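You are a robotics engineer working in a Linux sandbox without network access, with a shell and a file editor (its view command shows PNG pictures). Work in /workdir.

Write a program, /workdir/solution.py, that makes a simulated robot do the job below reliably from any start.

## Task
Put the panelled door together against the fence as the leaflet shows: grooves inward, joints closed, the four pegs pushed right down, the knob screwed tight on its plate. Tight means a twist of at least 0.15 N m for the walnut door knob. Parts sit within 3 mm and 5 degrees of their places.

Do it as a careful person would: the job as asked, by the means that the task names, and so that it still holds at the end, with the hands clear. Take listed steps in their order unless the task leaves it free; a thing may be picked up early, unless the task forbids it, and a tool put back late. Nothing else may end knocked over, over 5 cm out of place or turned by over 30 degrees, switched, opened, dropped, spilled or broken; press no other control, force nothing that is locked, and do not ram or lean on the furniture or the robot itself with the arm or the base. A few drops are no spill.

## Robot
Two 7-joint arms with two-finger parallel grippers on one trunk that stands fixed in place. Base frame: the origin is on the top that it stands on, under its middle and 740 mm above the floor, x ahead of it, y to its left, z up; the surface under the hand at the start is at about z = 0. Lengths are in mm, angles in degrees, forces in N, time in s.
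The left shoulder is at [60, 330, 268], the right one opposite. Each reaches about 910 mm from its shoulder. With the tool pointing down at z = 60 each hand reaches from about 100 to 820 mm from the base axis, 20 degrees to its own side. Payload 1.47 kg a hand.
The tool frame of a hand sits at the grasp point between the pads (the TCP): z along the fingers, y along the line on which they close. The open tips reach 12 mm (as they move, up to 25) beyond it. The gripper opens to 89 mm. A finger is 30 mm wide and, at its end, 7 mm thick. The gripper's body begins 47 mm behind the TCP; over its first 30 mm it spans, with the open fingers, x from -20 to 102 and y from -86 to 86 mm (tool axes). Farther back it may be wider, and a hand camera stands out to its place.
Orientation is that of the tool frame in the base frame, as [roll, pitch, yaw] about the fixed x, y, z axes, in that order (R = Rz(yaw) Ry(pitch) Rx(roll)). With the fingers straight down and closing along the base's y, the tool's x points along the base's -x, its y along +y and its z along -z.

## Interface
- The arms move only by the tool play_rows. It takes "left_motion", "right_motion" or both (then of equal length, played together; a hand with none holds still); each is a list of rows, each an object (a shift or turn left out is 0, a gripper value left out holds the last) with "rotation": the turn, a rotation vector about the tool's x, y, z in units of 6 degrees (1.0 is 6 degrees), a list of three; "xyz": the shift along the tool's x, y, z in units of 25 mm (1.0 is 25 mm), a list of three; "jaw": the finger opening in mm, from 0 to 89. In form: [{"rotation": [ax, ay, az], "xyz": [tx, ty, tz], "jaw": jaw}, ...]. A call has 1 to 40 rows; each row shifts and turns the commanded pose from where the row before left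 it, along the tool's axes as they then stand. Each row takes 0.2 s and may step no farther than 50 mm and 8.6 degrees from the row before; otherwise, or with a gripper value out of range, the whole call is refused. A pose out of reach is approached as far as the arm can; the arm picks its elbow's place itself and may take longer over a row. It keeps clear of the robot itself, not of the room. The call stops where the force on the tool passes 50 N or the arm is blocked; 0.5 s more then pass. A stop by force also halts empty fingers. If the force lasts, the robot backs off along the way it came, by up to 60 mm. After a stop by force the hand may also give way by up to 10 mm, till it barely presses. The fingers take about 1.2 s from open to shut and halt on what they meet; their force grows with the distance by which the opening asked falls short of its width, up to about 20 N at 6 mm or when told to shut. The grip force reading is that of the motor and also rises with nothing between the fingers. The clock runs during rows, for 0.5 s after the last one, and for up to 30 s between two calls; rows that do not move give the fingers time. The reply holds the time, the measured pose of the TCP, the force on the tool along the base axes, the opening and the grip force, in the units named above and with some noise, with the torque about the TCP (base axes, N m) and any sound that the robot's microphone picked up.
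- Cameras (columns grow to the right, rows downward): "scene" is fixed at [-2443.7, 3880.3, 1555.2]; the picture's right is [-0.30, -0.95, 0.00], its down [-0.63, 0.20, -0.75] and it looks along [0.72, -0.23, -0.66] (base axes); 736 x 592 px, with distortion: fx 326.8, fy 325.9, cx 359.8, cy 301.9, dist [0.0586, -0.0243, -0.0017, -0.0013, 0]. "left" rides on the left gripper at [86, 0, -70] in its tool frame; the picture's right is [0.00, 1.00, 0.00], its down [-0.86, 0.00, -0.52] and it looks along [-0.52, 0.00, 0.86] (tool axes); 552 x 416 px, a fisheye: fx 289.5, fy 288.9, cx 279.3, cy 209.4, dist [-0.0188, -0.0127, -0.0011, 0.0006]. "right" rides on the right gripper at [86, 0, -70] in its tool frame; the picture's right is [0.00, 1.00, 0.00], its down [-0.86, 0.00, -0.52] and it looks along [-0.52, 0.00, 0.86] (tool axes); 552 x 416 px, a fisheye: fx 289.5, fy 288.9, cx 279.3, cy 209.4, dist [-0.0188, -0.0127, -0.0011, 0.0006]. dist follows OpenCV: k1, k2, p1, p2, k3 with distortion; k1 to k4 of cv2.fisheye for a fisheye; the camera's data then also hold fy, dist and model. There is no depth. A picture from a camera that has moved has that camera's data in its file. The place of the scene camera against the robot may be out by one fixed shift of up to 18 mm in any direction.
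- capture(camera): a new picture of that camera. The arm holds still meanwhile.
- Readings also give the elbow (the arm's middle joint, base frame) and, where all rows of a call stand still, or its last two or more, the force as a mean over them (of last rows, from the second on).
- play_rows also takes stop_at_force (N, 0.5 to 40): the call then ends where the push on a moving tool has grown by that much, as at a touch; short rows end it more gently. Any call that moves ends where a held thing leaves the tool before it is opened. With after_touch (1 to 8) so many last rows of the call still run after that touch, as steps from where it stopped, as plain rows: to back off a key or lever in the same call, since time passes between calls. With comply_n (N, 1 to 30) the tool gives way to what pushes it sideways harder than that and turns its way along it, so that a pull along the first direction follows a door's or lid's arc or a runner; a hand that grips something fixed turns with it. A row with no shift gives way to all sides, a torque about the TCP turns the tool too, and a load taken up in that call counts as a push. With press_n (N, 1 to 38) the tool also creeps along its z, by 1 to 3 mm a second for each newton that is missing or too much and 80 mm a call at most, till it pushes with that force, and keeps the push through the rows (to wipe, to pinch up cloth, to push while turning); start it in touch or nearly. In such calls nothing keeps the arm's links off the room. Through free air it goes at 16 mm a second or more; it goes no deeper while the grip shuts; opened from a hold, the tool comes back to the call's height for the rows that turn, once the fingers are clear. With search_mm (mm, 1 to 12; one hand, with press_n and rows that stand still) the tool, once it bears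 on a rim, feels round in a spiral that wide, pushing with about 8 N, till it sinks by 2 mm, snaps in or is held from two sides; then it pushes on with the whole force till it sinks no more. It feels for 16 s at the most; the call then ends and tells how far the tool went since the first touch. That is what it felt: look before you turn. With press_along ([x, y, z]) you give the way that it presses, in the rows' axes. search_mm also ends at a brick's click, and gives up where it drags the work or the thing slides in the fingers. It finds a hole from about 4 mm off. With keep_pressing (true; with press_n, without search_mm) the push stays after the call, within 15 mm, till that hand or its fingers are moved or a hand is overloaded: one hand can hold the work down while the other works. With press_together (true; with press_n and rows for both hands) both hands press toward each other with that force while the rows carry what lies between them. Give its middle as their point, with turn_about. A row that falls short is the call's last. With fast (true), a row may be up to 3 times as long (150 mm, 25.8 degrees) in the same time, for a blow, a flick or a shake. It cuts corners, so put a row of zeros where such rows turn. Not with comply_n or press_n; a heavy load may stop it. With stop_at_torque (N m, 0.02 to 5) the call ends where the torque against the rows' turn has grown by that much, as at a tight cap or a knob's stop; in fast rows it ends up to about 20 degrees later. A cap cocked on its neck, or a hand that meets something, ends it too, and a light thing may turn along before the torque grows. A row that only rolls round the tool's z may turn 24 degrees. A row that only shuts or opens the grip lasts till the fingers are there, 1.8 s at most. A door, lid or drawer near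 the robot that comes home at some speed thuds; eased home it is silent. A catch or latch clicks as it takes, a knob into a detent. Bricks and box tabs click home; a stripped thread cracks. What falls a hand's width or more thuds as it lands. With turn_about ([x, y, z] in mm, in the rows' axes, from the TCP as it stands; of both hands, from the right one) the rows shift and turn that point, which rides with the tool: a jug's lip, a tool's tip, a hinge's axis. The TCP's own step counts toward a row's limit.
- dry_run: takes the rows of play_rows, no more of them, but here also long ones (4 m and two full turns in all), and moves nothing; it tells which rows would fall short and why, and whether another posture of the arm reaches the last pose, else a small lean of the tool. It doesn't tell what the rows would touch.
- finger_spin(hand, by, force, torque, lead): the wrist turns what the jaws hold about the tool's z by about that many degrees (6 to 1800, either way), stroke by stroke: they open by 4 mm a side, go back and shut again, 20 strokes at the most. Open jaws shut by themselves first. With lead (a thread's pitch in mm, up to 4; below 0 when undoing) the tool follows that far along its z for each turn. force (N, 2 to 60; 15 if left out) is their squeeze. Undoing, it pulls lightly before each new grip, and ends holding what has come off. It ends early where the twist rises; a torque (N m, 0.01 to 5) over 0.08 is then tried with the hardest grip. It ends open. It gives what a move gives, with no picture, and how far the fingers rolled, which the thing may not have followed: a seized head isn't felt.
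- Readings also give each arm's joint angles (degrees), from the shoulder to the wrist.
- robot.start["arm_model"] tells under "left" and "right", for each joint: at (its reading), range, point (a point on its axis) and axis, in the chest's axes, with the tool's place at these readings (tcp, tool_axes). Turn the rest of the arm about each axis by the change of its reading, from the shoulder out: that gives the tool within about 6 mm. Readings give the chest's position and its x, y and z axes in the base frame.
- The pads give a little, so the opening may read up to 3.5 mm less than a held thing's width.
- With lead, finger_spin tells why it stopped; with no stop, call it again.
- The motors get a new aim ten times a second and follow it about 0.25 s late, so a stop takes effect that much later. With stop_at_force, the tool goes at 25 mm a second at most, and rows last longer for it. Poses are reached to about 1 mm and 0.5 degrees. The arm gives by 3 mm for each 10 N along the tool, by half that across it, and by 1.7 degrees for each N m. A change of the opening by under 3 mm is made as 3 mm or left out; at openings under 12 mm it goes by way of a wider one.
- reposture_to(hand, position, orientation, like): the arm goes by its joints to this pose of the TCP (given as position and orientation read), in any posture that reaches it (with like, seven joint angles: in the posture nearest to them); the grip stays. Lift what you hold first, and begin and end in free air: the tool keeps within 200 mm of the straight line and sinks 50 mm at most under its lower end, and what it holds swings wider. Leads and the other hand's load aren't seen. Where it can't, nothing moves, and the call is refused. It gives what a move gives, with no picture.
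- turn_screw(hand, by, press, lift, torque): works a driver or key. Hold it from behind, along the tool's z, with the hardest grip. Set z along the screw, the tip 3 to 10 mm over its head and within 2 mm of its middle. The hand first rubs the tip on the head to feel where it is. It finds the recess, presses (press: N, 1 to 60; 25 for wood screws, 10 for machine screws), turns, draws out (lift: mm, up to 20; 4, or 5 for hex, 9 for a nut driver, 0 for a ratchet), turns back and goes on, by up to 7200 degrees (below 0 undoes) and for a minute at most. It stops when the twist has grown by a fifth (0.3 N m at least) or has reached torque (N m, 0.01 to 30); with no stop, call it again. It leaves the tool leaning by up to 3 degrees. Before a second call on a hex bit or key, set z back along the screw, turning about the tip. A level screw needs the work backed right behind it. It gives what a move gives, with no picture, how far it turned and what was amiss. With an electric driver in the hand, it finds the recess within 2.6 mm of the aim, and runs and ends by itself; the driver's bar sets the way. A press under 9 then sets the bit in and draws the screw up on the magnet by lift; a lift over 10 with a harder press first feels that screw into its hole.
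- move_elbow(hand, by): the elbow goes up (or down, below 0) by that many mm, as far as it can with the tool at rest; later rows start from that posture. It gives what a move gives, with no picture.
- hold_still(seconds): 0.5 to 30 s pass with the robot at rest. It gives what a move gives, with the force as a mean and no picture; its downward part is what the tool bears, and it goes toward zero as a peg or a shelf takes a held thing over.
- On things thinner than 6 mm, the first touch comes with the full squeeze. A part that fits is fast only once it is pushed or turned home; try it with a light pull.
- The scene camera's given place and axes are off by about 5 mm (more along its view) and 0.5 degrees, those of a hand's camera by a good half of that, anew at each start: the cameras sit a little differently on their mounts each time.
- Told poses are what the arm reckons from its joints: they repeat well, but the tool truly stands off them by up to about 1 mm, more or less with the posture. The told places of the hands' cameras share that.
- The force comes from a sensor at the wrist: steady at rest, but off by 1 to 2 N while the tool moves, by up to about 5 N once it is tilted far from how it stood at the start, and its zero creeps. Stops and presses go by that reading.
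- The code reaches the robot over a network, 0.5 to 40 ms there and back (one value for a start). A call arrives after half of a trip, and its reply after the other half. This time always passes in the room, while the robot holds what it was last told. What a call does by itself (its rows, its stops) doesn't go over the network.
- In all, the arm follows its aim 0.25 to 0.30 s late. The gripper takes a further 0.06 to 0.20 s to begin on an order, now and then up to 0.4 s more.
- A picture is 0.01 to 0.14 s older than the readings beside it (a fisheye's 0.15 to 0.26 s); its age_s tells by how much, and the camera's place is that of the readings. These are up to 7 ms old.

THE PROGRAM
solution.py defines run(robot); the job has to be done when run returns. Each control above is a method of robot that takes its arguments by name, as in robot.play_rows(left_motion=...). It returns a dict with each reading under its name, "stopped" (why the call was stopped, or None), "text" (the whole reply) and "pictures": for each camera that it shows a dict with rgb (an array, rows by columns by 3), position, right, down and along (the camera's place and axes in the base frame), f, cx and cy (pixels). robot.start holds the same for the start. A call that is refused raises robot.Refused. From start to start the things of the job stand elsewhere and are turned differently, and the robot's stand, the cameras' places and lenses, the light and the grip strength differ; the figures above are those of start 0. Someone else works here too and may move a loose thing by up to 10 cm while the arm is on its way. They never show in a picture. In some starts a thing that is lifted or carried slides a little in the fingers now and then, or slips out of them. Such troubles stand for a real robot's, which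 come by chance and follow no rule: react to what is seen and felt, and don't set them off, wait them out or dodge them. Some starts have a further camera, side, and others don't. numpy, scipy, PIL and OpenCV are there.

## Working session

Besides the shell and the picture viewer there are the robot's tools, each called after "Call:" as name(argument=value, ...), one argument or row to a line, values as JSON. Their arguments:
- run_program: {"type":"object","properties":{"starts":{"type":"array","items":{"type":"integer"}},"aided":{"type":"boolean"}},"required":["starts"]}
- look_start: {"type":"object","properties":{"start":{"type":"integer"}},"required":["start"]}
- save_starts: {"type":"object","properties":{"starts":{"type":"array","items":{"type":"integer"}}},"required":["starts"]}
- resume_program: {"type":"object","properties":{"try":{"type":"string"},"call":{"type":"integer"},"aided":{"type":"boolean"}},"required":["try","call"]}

Start 0 reads:
clock: 0.0
left_position: [454.8, 368.4, 257.9]
left_orientation: [-180.0, 0.0, -180.0]
left_force: [0.0, 0.0, 0.0]
left_torque: [0.0, 0.0, 0.0]
left_opening: 88.8
left_finger_force: 0.0
left_joint angles: [-60.6, -23.7, 48.0, 126.9, 18.4, 70.4, 158.5]
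left_elbow: [52.0, 236.0, 550.0]
right_position: [489.1, -107.8, 256.6]
right_orientation: [-180.0, 0.0, 180.0]
right_force: [0.0, 0.0, 0.0]
right_torque: [0.0, 0.0, 0.0]
right_opening: 88.8
right_finger_force: 0.2
right_joint angles: [14.9, 1.6, 12.7, 110.4, -0.4, 68.1, -152.3]
right_elbow: [114.9, -303.9, 559.1]
chest position: [0.1, 0.0, 268.0]
chest axes: [[1.0, 0.0, 0.0], [0.0, 1.0, 0.0], [0.0, 0.0, 1.0]]
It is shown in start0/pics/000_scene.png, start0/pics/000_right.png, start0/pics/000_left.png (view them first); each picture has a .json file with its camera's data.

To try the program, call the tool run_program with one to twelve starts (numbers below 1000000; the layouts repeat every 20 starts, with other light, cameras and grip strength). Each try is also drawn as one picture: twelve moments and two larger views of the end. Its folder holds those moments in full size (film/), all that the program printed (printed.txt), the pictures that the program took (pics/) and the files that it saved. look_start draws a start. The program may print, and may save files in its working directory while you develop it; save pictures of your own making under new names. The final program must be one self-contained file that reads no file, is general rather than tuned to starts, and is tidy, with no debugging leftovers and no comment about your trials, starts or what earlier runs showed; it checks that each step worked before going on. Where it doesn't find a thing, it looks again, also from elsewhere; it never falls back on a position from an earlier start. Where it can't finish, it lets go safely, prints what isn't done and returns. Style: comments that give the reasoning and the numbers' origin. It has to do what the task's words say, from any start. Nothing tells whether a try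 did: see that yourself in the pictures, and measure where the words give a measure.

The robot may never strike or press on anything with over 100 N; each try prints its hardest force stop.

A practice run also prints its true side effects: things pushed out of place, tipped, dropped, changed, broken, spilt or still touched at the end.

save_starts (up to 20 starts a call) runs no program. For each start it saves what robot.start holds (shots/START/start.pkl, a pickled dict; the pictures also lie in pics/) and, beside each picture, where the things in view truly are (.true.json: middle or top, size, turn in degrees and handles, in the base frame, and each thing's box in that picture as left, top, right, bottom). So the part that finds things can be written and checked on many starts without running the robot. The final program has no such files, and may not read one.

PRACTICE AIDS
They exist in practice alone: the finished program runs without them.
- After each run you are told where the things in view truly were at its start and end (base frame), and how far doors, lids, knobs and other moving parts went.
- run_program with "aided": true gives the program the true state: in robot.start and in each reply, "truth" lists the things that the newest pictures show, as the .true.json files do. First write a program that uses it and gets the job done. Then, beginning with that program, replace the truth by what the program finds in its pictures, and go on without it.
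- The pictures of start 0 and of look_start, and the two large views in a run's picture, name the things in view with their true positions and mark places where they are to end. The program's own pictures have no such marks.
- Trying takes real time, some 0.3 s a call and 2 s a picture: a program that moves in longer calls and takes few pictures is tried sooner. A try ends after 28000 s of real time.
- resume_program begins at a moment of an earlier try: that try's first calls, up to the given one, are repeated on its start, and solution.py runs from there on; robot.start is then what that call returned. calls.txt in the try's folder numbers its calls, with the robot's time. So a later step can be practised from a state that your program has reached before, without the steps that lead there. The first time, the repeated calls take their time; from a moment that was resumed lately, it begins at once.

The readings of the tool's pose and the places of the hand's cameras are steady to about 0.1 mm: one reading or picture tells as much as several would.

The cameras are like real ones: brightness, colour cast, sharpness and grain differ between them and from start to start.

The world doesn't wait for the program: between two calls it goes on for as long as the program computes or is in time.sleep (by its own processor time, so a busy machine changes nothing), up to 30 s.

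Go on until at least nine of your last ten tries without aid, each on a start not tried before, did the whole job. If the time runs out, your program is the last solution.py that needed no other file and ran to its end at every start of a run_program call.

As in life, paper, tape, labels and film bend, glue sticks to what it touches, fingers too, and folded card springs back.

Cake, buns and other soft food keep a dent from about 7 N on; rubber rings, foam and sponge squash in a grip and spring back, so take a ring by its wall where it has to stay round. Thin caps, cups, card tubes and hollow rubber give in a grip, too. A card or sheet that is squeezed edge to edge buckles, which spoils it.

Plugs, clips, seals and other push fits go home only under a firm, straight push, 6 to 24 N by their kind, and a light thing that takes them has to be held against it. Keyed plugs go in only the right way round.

```bash
cd /workdir; ls -laR . | head -60; nproc; free -g; python3 -c "import cv2, numpy, scipy; print(cv2.__version__, numpy.__version__, scipy.__version__)"
```

```text
.:
total 16
drwxr-xr-x  4 agent agent 4096 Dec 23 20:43 .
drwxr-xr-x 22 root  root  4096 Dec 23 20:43 ..
drwxr-xr-x  2 agent agent 4096 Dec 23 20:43 pics
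drwxr-xr-x  3 agent agent 4096 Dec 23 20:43 start0

./pics:
total 8
drwxr-xr-x 2 agent agent 4096 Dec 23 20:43 .
drwxr-xr-x 4 agent agent 4096 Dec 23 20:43 ..

./start0:
total 12
drwxr-xr-x 3 agent agent 4096 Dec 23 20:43 .
drwxr-xr-x 4 agent agent 4096 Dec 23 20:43 ..
drwxr-xr-x 2 agent agent 4096 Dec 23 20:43 pics

./start0/pics:
total 1220
drwxr-xr-x 2 agent agent   4096 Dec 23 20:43 .
drwxr-xr-x 3 agent agent   4096 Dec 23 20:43 ..
-rw-r--r-- 1 agent agent    269 Jan  1  1970 000_left.json
-rw-r--r-- 1 agent agent 344311 Jan  1  1970 000_left.png
-rw-r--r-- 1 agent agent    271 Jan  1  1970 000_right.json
-rw-r--r-- 1 agent agent 343247 Jan  1  1970 000_right.png
-rw-r--r-- 1 agent agent    280 Jan  1  1970 000_scene.json
-rw-r--r-- 1 agent agent 535258 Jan  1  1970 000_scene.png
2
               total        used        free      shared  buff/cache   available
Mem:               3           0           3           0           0           3
Swap:              0           0           0
4.12.0 2.3.5 1.16.1
```

View /workdir/start0/pics/000_scene.png

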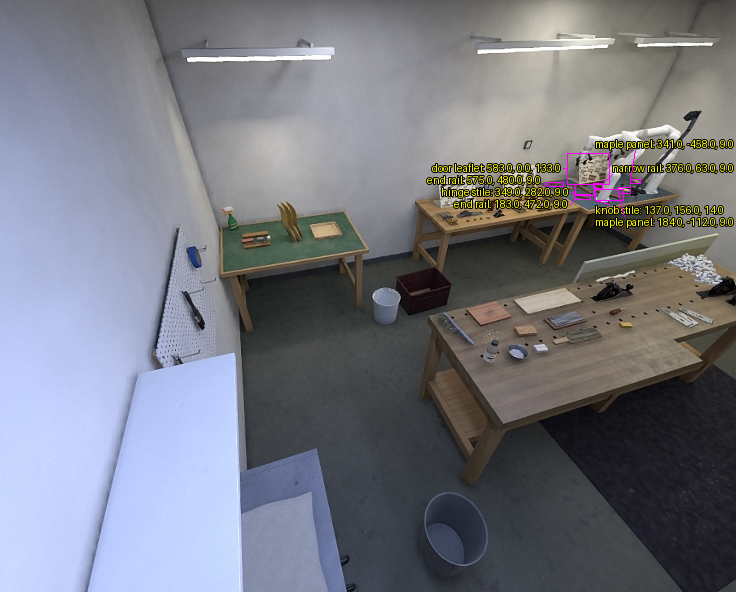

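View /workdir/start0/pics/000_right.png

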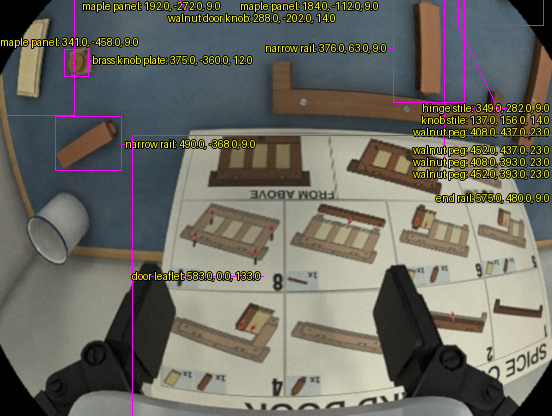

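View /workdir/start0/pics/000_left.png

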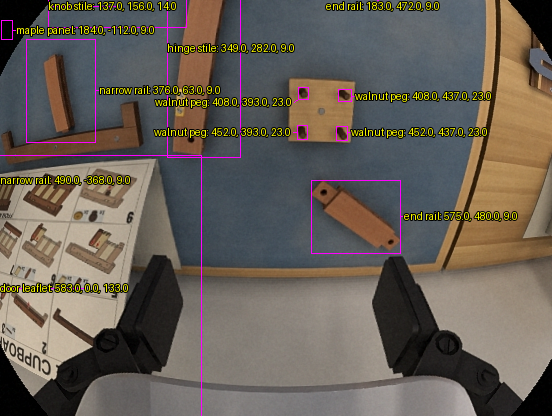

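Call:
save_starts(
  starts=[0,1,2,3,4,5,6,7,8,9,10,11,12,13,14,15,16,17,18,19],
)

```text
shots/0: start.pkl, pics/000_scene.true.json, pics/000_right.true.json, pics/000_left.true.json
shots/1: start.pkl, pics/000_scene.true.json, pics/000_right.true.json, pics/000_left.true.json
shots/2: start.pkl, pics/000_scene.true.json, pics/000_right.true.json, pics/000_left.true.json, pics/000_side.true.json
shots/3: start.pkl, pics/000_scene.true.json, pics/000_right.true.json, pics/000_left.true.json, pics/000_side.true.json
shots/4: start.pkl, pics/000_scene.true.json, pics/000_right.true.json, pics/000_left.true.json, pics/000_side.true.json
shots/5: start.pkl, pics/000_scene.true.json, pics/000_right.true.json, pics/000_left.true.json, pics/000_side.true.json
shots/6: start.pkl, pics/000_scene.true.json, pics/000_right.true.json, pics/000_left.true.json, pics/000_side.true.json
shots/7: start.pkl, pics/000_scene.true.json, pics/000_right.true.json, pics/000_left.true.json
shots/8: start.pkl, pics/000_scene.true.json, pics/000_right.true.json, pics/000_left.true.json
shots/9: start.pkl, pics/000_scene.true.json, pics/000_right.true.json, pics/000_left.true.json, pics/000_side.true.json
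shots/10: start.pkl, pics/000_scene.true.json, pics/000_right.true.json, pics/000_left.true.json, pics/000_side.true.json
shots/11: start.pkl, pics/000_scene.true.json, pics/000_right.true.json, pics/000_left.true.json, pics/000_side.true.json
shots/12: start.pkl, pics/000_scene.true.json, pics/000_right.true.json, pics/000_left.true.json
shots/13: start.pkl, pics/000_scene.true.json, pics/000_right.true.json, pics/000_left.true.json, pics/000_side.true.json
shots/14: start.pkl, pics/000_scene.true.json, pics/000_right.true.json, pics/000_left.true.json
shots/15: start.pkl, pics/000_scene.true.json, pics/000_right.true.json, pics/000_left.true.json
shots/16: start.pkl, pics/000_scene.true.json, pics/000_right.true.json, pics/000_left.true.json, pics/000_side.true.json
shots/17: start.pkl, pics/000_scene.true.json, pics/000_right.true.json, pics/000_left.true.json, pics/000_side.true.json
shots/18: start.pkl, pics/000_scene.true.json, pics/000_right.true.json, pics/000_left.true.json
shots/19: start.pkl, pics/000_scene.true.json, pics/000_right.true.json, pics/000_left.true.json
```

```bash
cd /workdir; cat start0/pics/*.json; ls -R shots | head -40
```

```text
{"position": [367.8, 368.8, 328.2], "right": [-0.001, 1.0, 0.0014], "down": [0.8554, 0.0001, 0.5179], "along": [0.5179, 0.0017, -0.8554], "f": 289.5, "cx": 279.3, "cy": 209.4, "fy": 288.9, "dist": [-0.0188, -0.0127, -0.0011, 0.0006], "model": "fisheye", "age_s": 0.191}{"position": [402.5, -108.1, 326.2], "right": [-0.0018, 1.0, 0.0007], "down": [0.8553, 0.0012, 0.5181], "along": [0.5181, 0.0016, -0.8553], "f": 289.5, "cx": 279.3, "cy": 209.4, "fy": 288.9, "dist": [-0.0188, -0.0127, -0.0011, 0.0006], "model": "fisheye", "age_s": 0.224}{"position": [-2443.7, 3880.3, 1555.2], "right": [-0.3018, -0.9534, 0.0], "down":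 [-0.6257, 0.1981, -0.7545], "along": [0.7193, -0.2278, -0.6563], "f": 326.8, "cx": 359.8, "cy": 301.9, "fy": 325.9, "dist": [0.0586, -0.0243, -0.0017, -0.0013, 0], "model": "radial", "age_s": 0.092}shots:
0
1
10
11
12
13
14
15
16
17
18
19
2
3
4
5
6
7
8
9

shots/0:
pics
start.pkl

shots/0/pics:
000_left.json
000_left.png
000_left.true.json
000_right.json
000_right.png
000_right.true.json
000_scene.json
000_scene.png
000_scene.true.json

shots/1:
pics
start.pkl
```

```bash
cd /workdir; for c in scene left right; do echo == $c; cat shots/0/pics/000_$c.true.json; echo; done; python3 -c "
import pickle,pprint
d=pickle.load(open('shots/0/start.pkl','rb'))
for k,v in d.items():
    if k=='pictures':
        for c,p in v.items(): print(c,{a:(b if a!='rgb' else b.shape) for a,b in p.items()})
    else: print(k, ':', v)
"
```

```text
== scene
{"time_s": 0.0, "things": [{"name": "hinge stile", "centre": [349.0, 282.0, 9.0], "size": [262.0, 36.0, 18.0], "yaw": -10.0, "tilt": 0, "foot_top_z": [0.0, 18.0], "box": [575, 184, 594, 195]}, {"name": "knob stile", "centre": [137.0, 156.0, 14.0], "size": [262.0, 36.0, 28.0], "yaw": -160.0, "tilt": 0, "foot_top_z": [0.0, 29.0], "box": [595, 189, 623, 200]}, {"name": "end rail", "centre": [183.0, 472.0, 9.0], "size": [160.0, 36.0, 18.0], "yaw": -140.0, "tilt": 0, "foot_top_z": [0.0, 18.0], "box": [574, 194, 590, 199]}, {"name": "narrow rail", "centre": [490.0, -368.0, 9.0], "size": [118.0, 26.0, 18.0], "yaw": 108.0, "tilt": 0, "foot_top_z": [0.0, 18.0]}, {"name": "end rail", "centre": [575.0, 480.0, 9.0], "size": [160.0, 36.0, 18.0], "yaw": 53.0, "tilt": 0, "foot_top_z": [0.0, 18.0], "box": [547, 182, 563, 186]}, {"name": "narrow rail", "centre": [376.0, 63.0, 9.0], "size": [118.0, 26.0, 18.0], "yaw": 4.0, "tilt": 0, "foot_top_z": [0.0, 18.0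], "box": [593, 183, 602, 188]}, {"name": "maple panel", "centre": [184.0, -112.0, 9.0], "size": [117.0, 55.0, 18.0], "yaw": 27.0, "tilt": 0, "foot_top_z": [0.0, 18.0], "box": [618, 187, 630, 193]}, {"name": "maple panel", "centre": [192.0, -272.0, 9.0], "size": [117.0, 55.0, 18.0], "yaw": -144.0, "tilt": 0, "foot_top_z": [0.0, 18.0]}, {"name": "maple panel", "centre": [341.0, -458.0, 9.0], "size": [117.0, 55.0, 18.0], "yaw": -18.0, "tilt": 0, "foot_top_z": [0.0, 18.0], "box": [630, 179, 640, 183]}, {"name": "walnut peg", "centre": [408.0, 437.0, 23.0], "size": [8.0, 8.0, 38.0], "yaw": -90.0, "tilt": 0, "foot_top_z": [4.0, 42.0]}, {"name": "walnut peg", "centre": [452.0, 437.0, 23.0], "size": [8.0, 8.0, 38.0], "yaw": -90.0, "tilt": 0, "foot_top_z": [4.0, 42.0]}, {"name": "walnut peg", "centre": [408.0, 393.0, 23.0], "size": [8.0, 8.0, 38.0], "yaw": -90.0, "tilt": 0, "foot_top_z": [4.0, 42.0]}, {"name": "walnut peg", "centre": [452.0, 393.0, 23.0], "size": [8.0, 8.0, 38.0], "yaw": -90.0, "tilt": 0, "foot_top_z": [4.0, 42.0]}, {"name": "brass knob plate", "centre": [375.0, -360.0, 12.0], "size": [26.0, 26.0, 4.0], "yaw": -90.0, "tilt": 0, "foot_top_z": [10.0, 15.0]}, {"name": "walnut door knob", "centre": [288.0, -202.0, 14.0], "size": [28.0, 28.0, 27.0], "yaw": -89.0, "tilt": 0, "foot_top_z": [0.0, 27.0]}, {"name": "door leaflet", "centre": [583.0, 0.0, 133.0], "size": [420.0, 193.0, 265.0], "yaw": -90.0, "tilt": 0, "foot_top_z": [0.0, 265.0], "box": [567, 153, 609, 184]}]}
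== left
{"time_s": 0.0, "things": [{"name": "hinge stile", "centre": [349.0, 282.0, 9.0], "size": [262.0, 36.0, 18.0], "yaw": -10.0, "tilt": 0, "foot_top_z": [0.0, 18.0], "box": [167, -64, 240, 157]}, {"name": "knob stile", "centre": [137.0, 156.0, 14.0], "size": [262.0, 36.0, 28.0], "yaw": -160.0, "tilt": 0, "foot_top_z": [0.0, 29.0], "box": [48, -93, 186, 27]}, {"name": "end rail", "centre": [183.0, 472.0, 9.0], "size": [160.0, 36.0, 18.0], "yaw": -140.0, "tilt": 0, "foot_top_z": [0.0, 18.0], "box": [326, -101, 430, -17]}, {"name": "narrow rail", "centre": [490.0, -368.0, 9.0], "size": [118.0, 26.0, 18.0], "yaw": 108.0, "tilt": 0, "foot_top_z": [0.0, 18.0], "box": [-34, 167, -24, 191]}, {"name": "end rail", "centre": [575.0, 480.0, 9.0], "size": [160.0, 36.0, 18.0], "yaw": 53.0, "tilt": 0, "foot_top_z": [0.0, 18.0], "box": [311, 180, 400, 253]}, {"name": "narrow rail", "centre": [376.0, 63.0, 9.0], "size": [118.0, 26.0, 18.0], "yaw": 4.0, "tilt": 0, "foot_top_z": [0.0, 18.0], "box": [26, 39, 95, 142]}, {"name": "maple panel", "centre": [184.0, -112.0, 9.0], "size": [117.0, 55.0, 18.0], "yaw": 27.0, "tilt": 0, "foot_top_z": [0.0, 18.0], "box": [1, 20, 12, 39]}, {"name": "maple panel", "centre": [192.0, -272.0, 9.0], "size": [117.0, 55.0, 18.0], "yaw": -144.0, "tilt": 0, "foot_top_z": [0.0, 18.0]}, {"name": "maple panel", "centre": [341.0, -458.0, 9.0], "size": [117.0, 55.0, 18.0], "yaw": -18.0, "tilt": 0, "foot_top_z": [0.0, 18.0]}, {"name": "walnut peg", "centre": [408.0, 437.0, 23.0], "size": [8.0, 8.0, 38.0], "yaw": -90.0, "tilt": 0, "foot_top_z": [4.0, 42.0], "box": [338, 89, 351, 101]}, {"name": "walnut peg", "centre": [452.0, 437.0, 23.0], "size": [8.0, 8.0, 38.0], "yaw": -90.0, "tilt": 0, "foot_top_z": [4.0, 42.0], "box": [336, 126, 347, 140]}, {"name": "walnut peg",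 "centre": [408.0, 393.0, 23.0], "size": [8.0, 8.0, 38.0], "yaw": -90.0, "tilt": 0, "foot_top_z": [4.0, 42.0], "box": [298, 87, 308, 99]}, {"name": "walnut peg", "centre": [452.0, 393.0, 23.0], "size": [8.0, 8.0, 38.0], "yaw": -90.0, "tilt": 0, "foot_top_z": [4.0, 42.0], "box": [297, 125, 307, 139]}, {"name": "brass knob plate", "centre": [375.0, -360.0, 12.0], "size": [26.0, 26.0, 4.0], "yaw": -90.0, "tilt": 0, "foot_top_z": [10.0, 15.0]}, {"name": "walnut door knob", "centre": [288.0, -202.0, 14.0], "size": [28.0, 28.0, 27.0], "yaw": -89.0, "tilt": 0, "foot_top_z": [0.0, 27.0]}, {"name": "door leaflet", "centre": [583.0, 0.0, 133.0], "size": [420.0, 193.0, 265.0], "yaw": -90.0, "tilt": 0, "foot_top_z": [0.0, 265.0], "box": [-33, 155, 201, 426]}]}
== right
{"time_s": 0.0, "things": [{"name": "hinge stile", "centre": [349.0, 282.0, 9.0], "size": [262.0, 36.0, 18.0], "yaw": -10.0, "tilt": 0, "foot_top_z": [0.0, 18.0], "box": [444, -53, 591, 167]}, {"name": "knob stile", "centre": [137.0, 156.0, 14.0], "size": [262.0, 36.0, 28.0], "yaw": -160.0, "tilt": 0, "foot_top_z": [0.0, 29.0], "box": [458, -65, 543, 25]}, {"name": "end rail", "centre": [183.0, 472.0, 9.0], "size": [160.0, 36.0, 18.0], "yaw": -140.0, "tilt": 0, "foot_top_z": [0.0, 18.0]}, {"name": "narrow rail", "centre": [490.0, -368.0, 9.0], "size": [118.0, 26.0, 18.0], "yaw": 108.0, "tilt": 0, "foot_top_z": [0.0, 18.0], "box": [55, 116, 121, 170]}, {"name": "end rail", "centre": [575.0, 480.0, 9.0], "size": [160.0, 36.0, 18.0], "yaw": 53.0, "tilt": 0, "foot_top_z": [0.0, 18.0], "box": [553, 175, 573, 227]}, {"name": "narrow rail", "centre": [376.0, 63.0, 9.0], "size": [118.0, 26.0, 18.0], "yaw": 4.0, "tilt": 0, "foot_top_z": [0.0, 18.0], "box": [393, -7, 464, 102]}, {"name": "maple panel", "centre": [184.0, -112.0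, 9.0], "size": [117.0, 55.0, 18.0], "yaw": 27.0, "tilt": 0, "foot_top_z": [0.0, 18.0], "box": [240, -102, 324, -66]}, {"name": "maple panel", "centre": [192.0, -272.0, 9.0], "size": [117.0, 55.0, 18.0], "yaw": -144.0, "tilt": 0, "foot_top_z": [0.0, 18.0], "box": [82, -95, 193, -20]}, {"name": "maple panel", "centre": [341.0, -458.0, 9.0], "size": [117.0, 55.0, 18.0], "yaw": -18.0, "tilt": 0, "foot_top_z": [0.0, 18.0], "box": [-4, -5, 74, 115]}, {"name": "walnut peg", "centre": [408.0, 437.0, 23.0], "size": [8.0, 8.0, 38.0], "yaw": -90.0, "tilt": 0, "foot_top_z": [4.0, 42.0], "box": [579, 122, 586, 131]}, {"name": "walnut peg", "centre": [452.0, 437.0, 23.0], "size": [8.0, 8.0, 38.0], "yaw": -90.0, "tilt": 0, "foot_top_z": [4.0, 42.0], "box": [574, 144, 585, 155]}, {"name": "walnut peg", "centre": [408.0, 393.0, 23.0], "size": [8.0, 8.0, 38.0], "yaw": -90.0, "tilt": 0, "foot_top_z": [4.0, 42.0], "box": [568, 117, 581, 129]}, {"name": "walnut peg", "centre": [452.0, 393.0, 23.0], "size": [8.0, 8.0, 38.0], "yaw": -90.0, "tilt": 0, "foot_top_z": [4.0, 42.0], "box": [564, 141, 576, 152]}, {"name": "brass knob plate", "centre": [375.0, -360.0, 12.0], "size": [26.0, 26.0, 4.0], "yaw": -90.0, "tilt": 0, "foot_top_z": [10.0, 15.0], "box": [64, 49, 88, 76]}, {"name": "walnut door knob", "centre": [288.0, -202.0, 14.0], "size": [28.0, 28.0, 27.0], "yaw": -89.0, "tilt": 0, "foot_top_z": [0.0, 27.0], "box": [168, -49, 206, -19]}, {"name": "door leaflet", "centre": [583.0, 0.0, 133.0], "size": [420.0, 193.0, 265.0], "yaw": -90.0, "tilt": 0, "foot_top_z": [0.0, 265.0], "box": [132, 135, 575, 419]}]}
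stopped : None
text : clock: 0.0
left_position: [454.8, 368.4, 257.9]
left_orientation: [-180.0, 0.0, -180.0]
left_force: [0.0, 0.0, 0.0]
left_torque: [0.0, 0.0, 0.0]
left_opening: 88.8
left_finger_force: 0.0
left_joint angles: [-60.6, -23.7, 48.0, 126.9, 18.4, 70.4, 158.5]
left_elbow: [52.0, 236.0, 550.0]
right_position: [489.1, -107.8, 256.6]
right_orientation: [-180.0, 0.0, 180.0]
right_force: [0.0, 0.0, 0.0]
right_torque: [0.0, 0.0, 0.0]
right_opening: 88.8
right_finger_force: 0.2
right_joint angles: [14.9, 1.6, 12.7, 110.4, -0.4, 68.1, -152.3]
right_elbow: [114.9, -303.9, 559.1]
chest position: [0.1, 0.0, 268.0]
chest axes: [[1.0, 0.0, 0.0], [0.0, 1.0, 0.0], [0.0, 0.0, 1.0]]
clock : 0.0
left_position : [454.8, 368.4, 257.9]
left_orientation : [-180.0, 0.0, -180.0]
left_force : [0.0, 0.0, 0.0]
left_torque : [0.0, 0.0, 0.0]
left_opening : 88.8
left_finger_force : 0.0
left_joint angles : [-60.6, -23.7, 48.0, 126.9, 18.4, 70.4, 158.5]
left_elbow : [52.0, 236.0, 550.0]
right_position : [489.1, -107.8, 256.6]
right_orientation : [-180.0, 0.0, 180.0]
right_force : [0.0, 0.0, 0.0]
right_torque : [0.0, 0.0, 0.0]
right_opening : 88.8
right_finger_force : 0.2
right_joint angles : [14.9, 1.6, 12.7, 110.4, -0.4, 68.1, -152.3]
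right_elbow : [114.9, -303.9, 559.1]
chest position : [0.1, 0.0, 268.0]
chest axes : [[1.0, 0.0, 0.0], [0.0, 1.0, 0.0], [0.0, 0.0, 1.0]]
scene {'position': array([-2443.7,  3880.3,  1555.2]), 'right': array([-0.3018, -0.9534,  0.    ]), 'down': array([-0.6257,  0.1981, -0.7545]), 'along': array([ 0.7193, -0.2278, -0.6563]), 'f': 326.8, 'cx': 359.8, 'cy': 301.9, 'fy': 325.9, 'dist': array([ 0.0586, -0.0243, -0.0017, -0.0013,  0.    ]), 'model': 'radial', 'age_s': 0.092, 'rgb': (592, 736, 3)}
right {'position': array([ 402.5, -108.1,  326.2]), 'right': array([-1.8e-03,  1.0e+00,  7.0e-04]), 'down': array([0.8553, 0.0012, 0.5181]), 'along': array([ 0.5181,  0.0016, -0.8553]), 'f': 289.5, 'cx': 279.3, 'cy': 209.4, 'fy': 288.9, 'dist': array([-0.0188, -0.0127, -0.0011,  0.0006]), 'model': 'fisheye', 'age_s': 0.224, 'rgb': (416, 552, 3)}
left {'position': array([367.8, 368.8, 328.2]), 'right': array([-0.001 ,  1.    ,  0.0014]), 'down': array([8.554e-01, 1.000e-04, 5.179e-01]), 'along': array([ 0.5179,  0.0017, -0.8554]), 'f': 289.5, 'cx': 279.3, 'cy': 209.4, 'fy': 288.9, 'dist': array([-0.0188, -0.0127, -0.0011,  0.0006]), 'model': 'fisheye', 'age_s': 0.191, 'rgb': (416, 552, 3)}
arm_model : {'left': {'at': [-60.57, -23.69, 48.01, 126.91, 18.45, 70.42, 158.51], 'range': [[-175.0, 175.0], [-116.0, 118.0], [-175.0, 175.0], [-3.0, 181.0], [-175.0, 175.0], [-95.0, 178.0], [-175.0, 175.0]], 'point': [[60.0, 330.0, 0.0], [60.0, 330.0, 0.0], [2.2, 227.5, 268.3], [51.9, 236.3, 282.5], [384.2, 340.6, 237.0], [384.2, 340.6, 237.0], [454.9, 368.4, 140.0]], 'axis': [[0.0, 0.0, -1.0], [-0.871, 0.4913, 0.0], [0.1974, 0.35, -0.9157], [-0.2483, 0.9215, 0.2987], [-0.8768, -0.3448, 0.3351], [-0.3658, 0.9307, 0.0005], [0.0001, -0.0005, 1.0]], 'slides': [False, False, False, False, False, False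, False], 'tcp': [454.9, 368.5, -9.8], 'tool_axes': [[-1.0, 0.0005, 0.0001], [0.0005, 1.0, 0.0005], [-0.0001, 0.0005, -1.0]]}, 'right': {'at': [14.88, 1.62, 12.66, 110.35, -0.4, 68.09, -152.32], 'range': [[-175.0, 175.0], [-116.0, 118.0], [-175.0, 175.0], [-3.0, 181.0], [-175.0, 175.0], [-95.0, 178.0], [-175.0, 175.0]], 'point': [[60.0, -330.0, 0.0], [60.0, -330.0, 0.0], [68.0, -327.9, 292.9], [114.5, -303.6, 291.5], [421.8, -143.1, 235.4], [421.8, -143.1, 235.4], [489.0, -107.8, 138.4]], 'axis': [[0.0, 0.0, 1.0], [-0.2568, 0.9665, 0.0], [0.0273, 0.0072, 0.9996], [-0.4622, 0.8867, 0.0062], [0.8215, 0.4309, -0.3735], [-0.4646, 0.8855, -0.0003], [-0.0002, -0.0004, -1.0]], 'slides': [False, False, False, False, False, False, False], 'tcp': [489.0, -107.8, -11.4], 'tool_axes': [[-1.0, -0.0001, 0.0002], [-0.0001, 1.0, -0.0004], [-0.0002, -0.0004, -1.0]]}}
```

Call:
look_start(
  start=2,
)

```text
clock: 0.0
left_position: [357.3, 159.8, 326.3]
left_orientation: [-180.0, 0.0, -180.0]
left_force: [0.0, 0.0, 0.0]
left_torque: [0.0, 0.0, 0.0]
left_opening: 88.8
left_finger_force: 0.1
left_joint angles: [61.6, -29.7, -24.4, 125.7, -11.9, 82.0, -138.2]
left_elbow: [30.0, 431.9, 546.1]
right_position: [434.4, -159.3, 241.9]
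right_orientation: [-179.9, 0.0, -179.9]
right_force: [0.0, 0.0, 0.0]
right_torque: [0.0, 0.0, 0.0]
right_opening: 88.8
right_finger_force: 0.0
right_joint angles: [83.5, -20.2, -53.1, 126.4, -17.6, 67.2, -140.9]
right_elbow: [93.9, -406.0, 554.1]
chest position: [0.2, -0.1, 267.9]
chest axes: [[1.0, 0.0, 0.0], [0.0, 1.0, 0.0], [0.0, 0.0, 1.0]]
pictures: runs/002_start2/pics/000_scene.png, runs/002_start2/pics/000_right.png, runs/002_start2/pics/000_left.png, runs/002_start2/pics/000_side.png
```

View /workdir/runs/002_start2/pics/000_scene.png

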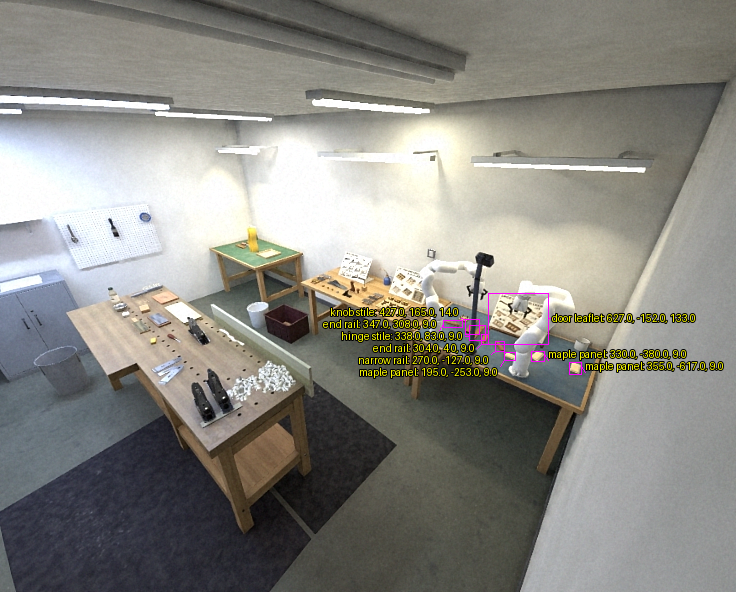

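View /workdir/runs/002_start2/pics/000_side.png

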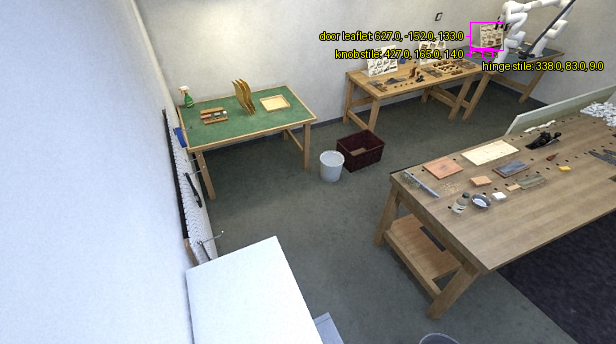

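```bash
cd /workdir; mkdir -p v; python3 -c "
from PIL import Image
import numpy as np
for k in range(2):
    W=Image.new('RGB',(552*4,416*5))
    for i in range(10):
        s=k*10+i
        for j,c in enumerate(['right','left']):
            im=Image.open(f'shots/{s}/pics/000_{c}.png')
            W.paste(im,((i%2*2+j)*552,(i//2)*416))
    W.save(f'v/hands{k}.png')
"; python3 -c "
import json,glob
for s in range(20):
    T={}
    for f in glob.glob(f'/workdir/shots/{s}/pics/*.true.json'):
        for t in json.load(open(f))['things']:
            T[(t['name'],tuple(t['centre']))]=t
    print('---',s)
    print('; '.join(f\"{t['name']} {[int(x) for x in t['centre']]} y{int(t['yaw'])}\"+(f\" t{t['tilt']}\" if t['tilt'] else '') + (f\" {t['size']}\" if 'peg' not in t['name'] else '') for k,t in sorted(T.items())))
" | cut -c1-1400 | head -12
```

```text
--- 0
brass knob plate [375, -360, 12] y-90 [26.0, 26.0, 4.0]; door leaflet [583, 0, 133] y-90 [420.0, 193.0, 265.0]; end rail [183, 472, 9] y-140 [160.0, 36.0, 18.0]; end rail [575, 480, 9] y53 [160.0, 36.0, 18.0]; hinge stile [349, 282, 9] y-10 [262.0, 36.0, 18.0]; knob stile [137, 156, 14] y-160 [262.0, 36.0, 28.0]; maple panel [184, -112, 9] y27 [117.0, 55.0, 18.0]; maple panel [192, -272, 9] y-144 [117.0, 55.0, 18.0]; maple panel [341, -458, 9] y-18 [117.0, 55.0, 18.0]; narrow rail [376, 63, 9] y4 [118.0, 26.0, 18.0]; narrow rail [490, -368, 9] y108 [118.0, 26.0, 18.0]; walnut door knob [288, -202, 14] y-89 [28.0, 28.0, 27.0]; walnut peg [408, 393, 23] y-90; walnut peg [408, 437, 23] y-90; walnut peg [452, 393, 23] y-90; walnut peg [452, 437, 23] y-90
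--- 1
brass knob plate [425, -510, 12] y-90 [26.0, 26.0, 4.0]; door leaflet [644, -106, 133] y-89 [420.0, 193.0, 265.0]; end rail [175, 242, 9] y-89 [160.0, 36.0, 18.0]; end rail [609, 397, 9] y-61 [160.0, 36.0, 18.0]; hinge stile [318, 101, 9] y2 [262.0, 36.0, 18.0]; knob stile [363, -27, 14] y144 [262.0, 36.0, 28.0]; maple panel [118, -185, 9] y-120 [117.0, 55.0, 18.0]; maple panel [206, -345, 9] y19 [117.0, 55.0, 18.0]; maple panel [333, -566, 9] y-105 [117.0, 55.0, 18.0]; narrow rail [380, -342, 9] y84 [118.0, 26.0, 18.0]; narrow rail [406, -203, 9] y-145 [118.0, 26.0, 18.0]; walnut door knob [329, -462, 14] y-48 [28.0, 28.0, 27.0]; walnut peg [458, 243, 23] y-90; walnut peg [458, 287, 23] y-90; walnut peg [502, 243, 23] y-90; walnut peg [502, 287, 23] y-90
--- 2
brass knob plate [425, -510, 12] y-90 [26.0, 26.0, 4.0]; door leaflet [627, -152, 133] y-89 [420.0, 193.0, 265.0]; end rail [304, 4, 9] y8 [160.0, 36.0, 18.0]; end rail [347, 308, 9] y103 [160.0, 36.0, 18.0]; hinge stile [338, 83, 9] y2 [262.0, 36.0, 18.0]; knob stile [427, 165, 14] y6 [262.0, 36.0, 28.0]; maple panel [195, -253, 9] y87 [117.0, 55.0, 18.0]; maple panel [330, -380, 9] y-8 [117.0, 55.0, 18.0]; maple panel [355, -617, 9] y-177 [117.0, 55.0, 18.0]; narrow rail [270, -127, 9] y40 [118.0, 26.0, 18.0]; narrow rail [377, -276, 9] y-135 [118.0, 26.0, 18.0]; walnut door knob [476, -374, 14] y-137 [28.0, 28.0, 27.0]; walnut peg [458, 243, 23] y-90; walnut peg [458, 287, 23] y-90; walnut peg [502, 243, 23] y-90; walnut peg [502, 287, 23] y-90
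--- 3
brass knob plate [425, -610, 12] y-90 [26.0, 26.0, 4.0]; door leaflet [619, -336, 133] y-91 [420.0, 193.0, 265.0]; end rail [263, -190, 9] y55 [160.0, 36.0, 18.0]; end rail [409, -9, 9] y-175 [160.0, 36.0, 18.0]; hinge stile [273, 269, 9] y177 [262.0, 36.0, 18.0]; knob stile [413, 72, 14] y-1 [262.0, 36.0, 28.0]; maple panel [260, -445, 9] y-4 [117.0, 55.0, 18.0]; maple panel [293, -556, 9] y-126 [117.0, 55.0, 18.0]; maple panel [368, -735, 9] y108 [117.0, 55.0, 18.0]; narrow rail [340, -344, 9] y132 [118.0, 26.0, 18.0]; narrow rail [363, -134, 9] y-101 [118.0, 26.0, 18.0]; walnut door knob [424, -478, 14] y-161 [28.0, 28.0, 27.0]; walnut peg [458, 143, 23] y-90; walnut peg [458, 187, 23] y-90; walnut peg [502, 143, 23] y-90; walnut peg [502, 187, 23] y-90
--- 4
brass knob plate [425, -610, 12] y-90 [26.0, 26.0, 4.0]; door leaflet [641, -221, 133] y-91 [420.0, 193.0, 265.0]; end rail [261, 165, 9] y53 [160.0, 36.0, 18.0]; end rail [661, 208, 9] y-125 [160.0, 36.0, 18.0]; hinge stile [302, -23, 9] y1 [262.0, 36.0, 18.0]; knob stile [470, 70, 14] y2 [262.0, 36.0, 28.0]; maple panel [208, -493, 9] y16 [117.0, 55.0, 18.0]; maple panel [262, -340, 9] y83 [117.0, 55.0, 18.0]; maple panel [342, -688, 9] y70 [117.0, 55.0, 18.0]; narrow rail [399, -137, 9] y-45 [118.0, 26.0, 18.0]; narrow rail [622, -520, 9] y101 [118.0, 26.0, 18.0]; walnut door knob [370, -344, 14] y165 [28.0, 28.0, 27.0]; walnut peg [458, 143, 23] y-90; walnut peg [458, 187, 23] y-90; walnut peg [502, 143, 23] y-90; walnut peg [502, 187, 23] y-90
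--- 5
brass knob plate [425, -560, 12] y-90 [26.0, 26.0, 4.0]; door leaflet [631, -76, 133] y-90 [420.0, 193.0, 265.0]; end rail [302, 253, 9] y-54 [160.0, 36.0, 18.0]; end rail [303, 49, 9] y-3 [160.0, 36.0, 18.0]; hinge stile [256, -88, 9] y21 [262.0, 36.0, 18.0]; knob stile [364, 115, 14] y-180 [262.0, 36.0, 28.0]; maple panel [252, -243, 9] y-115 [117.0, 55.0, 18.0]; maple panel [268, -429, 9] y-13 [117.0, 55.0, 18.0]; maple panel [328, -622, 9] y29 [117.0, 55.0, 18.0]; narrow rail [391, -368, 9] y-105 [118.0, 26.0, 18.0]; narrow rail [400, -246, 9] y6 [118.0, 26.0, 18.0]; walnut door knob [413, -477, 14] y-71 [28.0, 28.0, 27.0]; walnut peg [458, 193, 23] y-90; walnut peg [458, 237, 23] y-90; walnut peg [502, 193, 23] y-90; walnut peg [502, 237, 23] y-90
```

View /workdir/v/hands0.png

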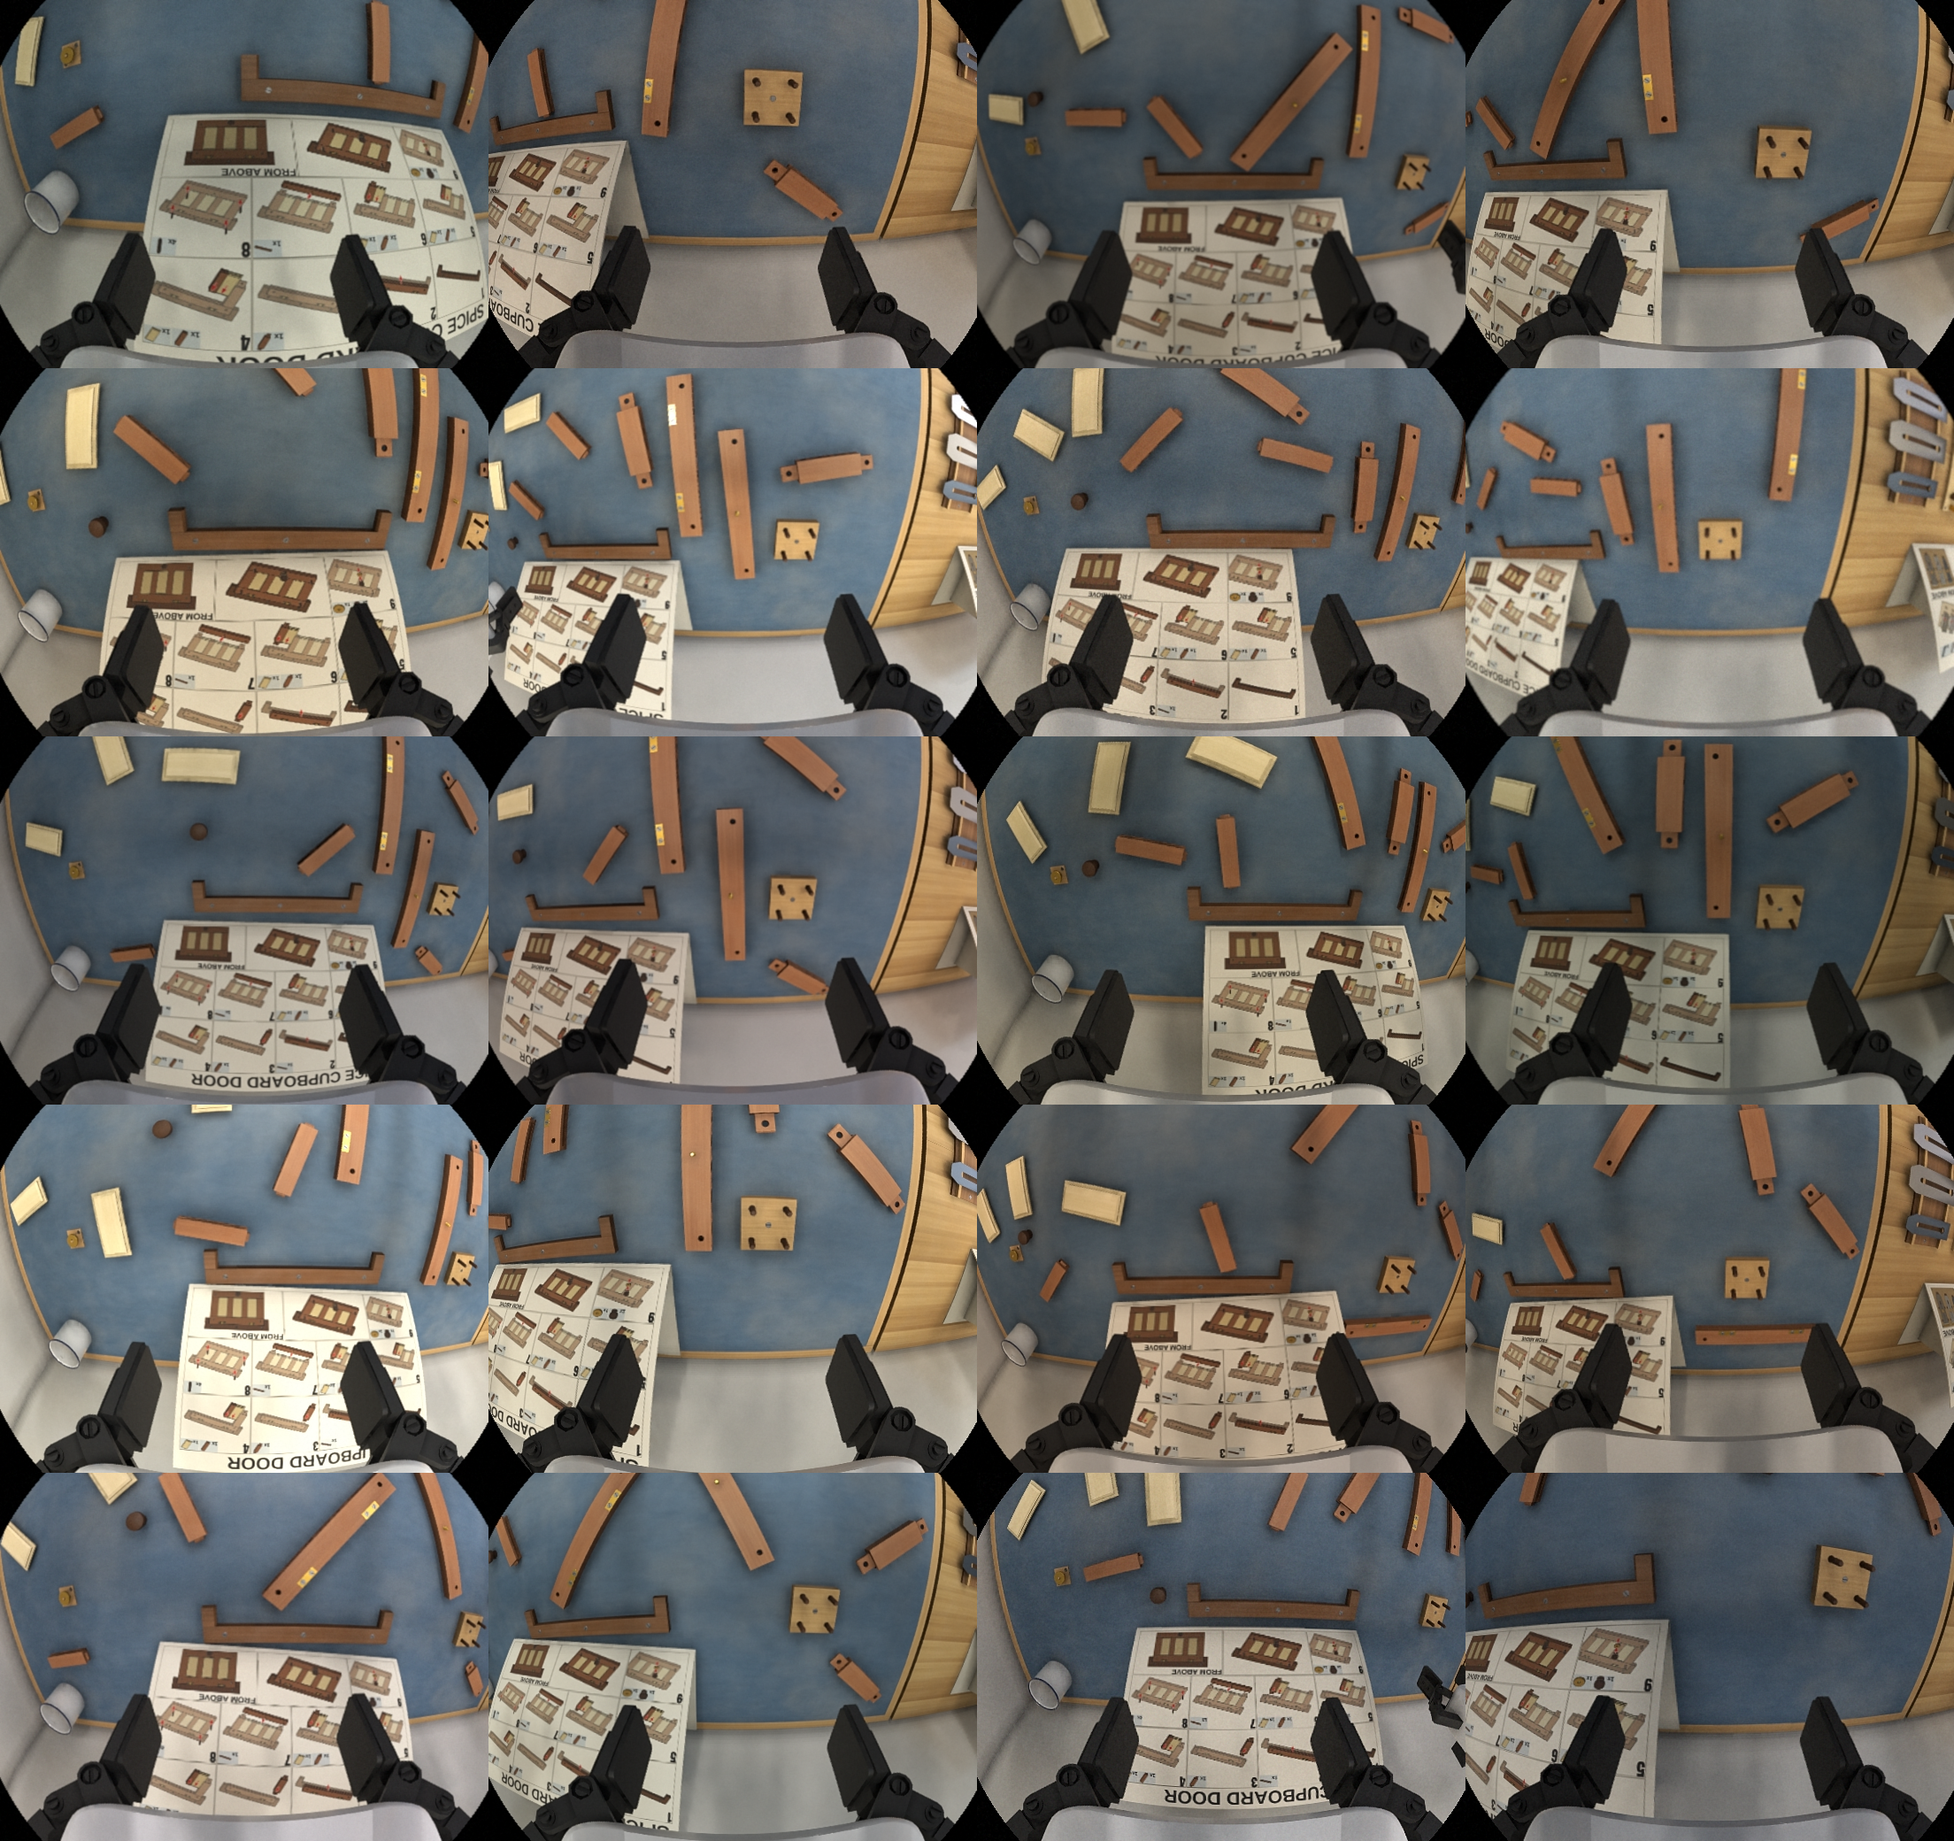

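```bash
cd /workdir; cat > plot_layouts.py <<'E'
import json,glob,numpy as np,cv2
def things(s):
    T={}
    for f in glob.glob(f'/workdir/shots/{s}/pics/*.true.json'):
        for t in json.load(open(f))['things']:
            T[(t['name'],tuple(t['centre']))]=t
    return list(T.values())
if __name__=='__main__':
    import pickle
    sc=0.33
    tiles=[]
    for s in range(20):
        im=np.full((280,500,3),255,np.uint8)
        P=lambda x,y:(int(230-y*sc),int(260-x*sc))
        for t in things(s):
            c=np.array(t['centre'][:2]);a=np.radians(t['yaw']);u=np.array([np.cos(a),np.sin(a)]);v=np.array([-u[1],u[0]])
            L,W=t['size'][:2]
            pts=[c+u*L/2*i+v*W/2*j for i,j in[(1,1),(1,-1),(-1,-1),(-1,1)]]
            col={'hinge stile':(255,0,0),'knob stile':(0,0,255),'end rail':(0,150,0),'narrow rail':(150,0,150),'maple panel':(0,180,220)}.get(t['name'],(0,0,0))
            cv2.polylines(im,[np.array([P(*p) for p in pts])],True,col,1,cv2.LINE_AA)
            if L>50 and 'leaf' not in t['name']: cv2.line(im,P(*c),P(*(c+v*W)),col,1)
        d=pickle.load(open(f'shots/{s}/start.pkl','rb'))
        for h in('left','right'):
            cv2.circle(im,P(*d[h+'_position'][:2]),4,(0,0,255),1)
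        for y in(330,-330): cv2.circle(im,P(60,y),15,(100,100,100),1)
        cv2.putText(im,str(s)+' n=%d'%len(things(s)),(5,20),0,0.6,(0,0,0),1)
        cv2.rectangle(im,(0,0),(499,279),(128,128,128),1)
        tiles.append(im)
    cv2.imwrite('v/layouts.png',np.vstack([np.hstack(tiles[i*4:i*4+4]) for i in range(5)]))
E
python3 plot_layouts.py
```

```text
(no output)
```

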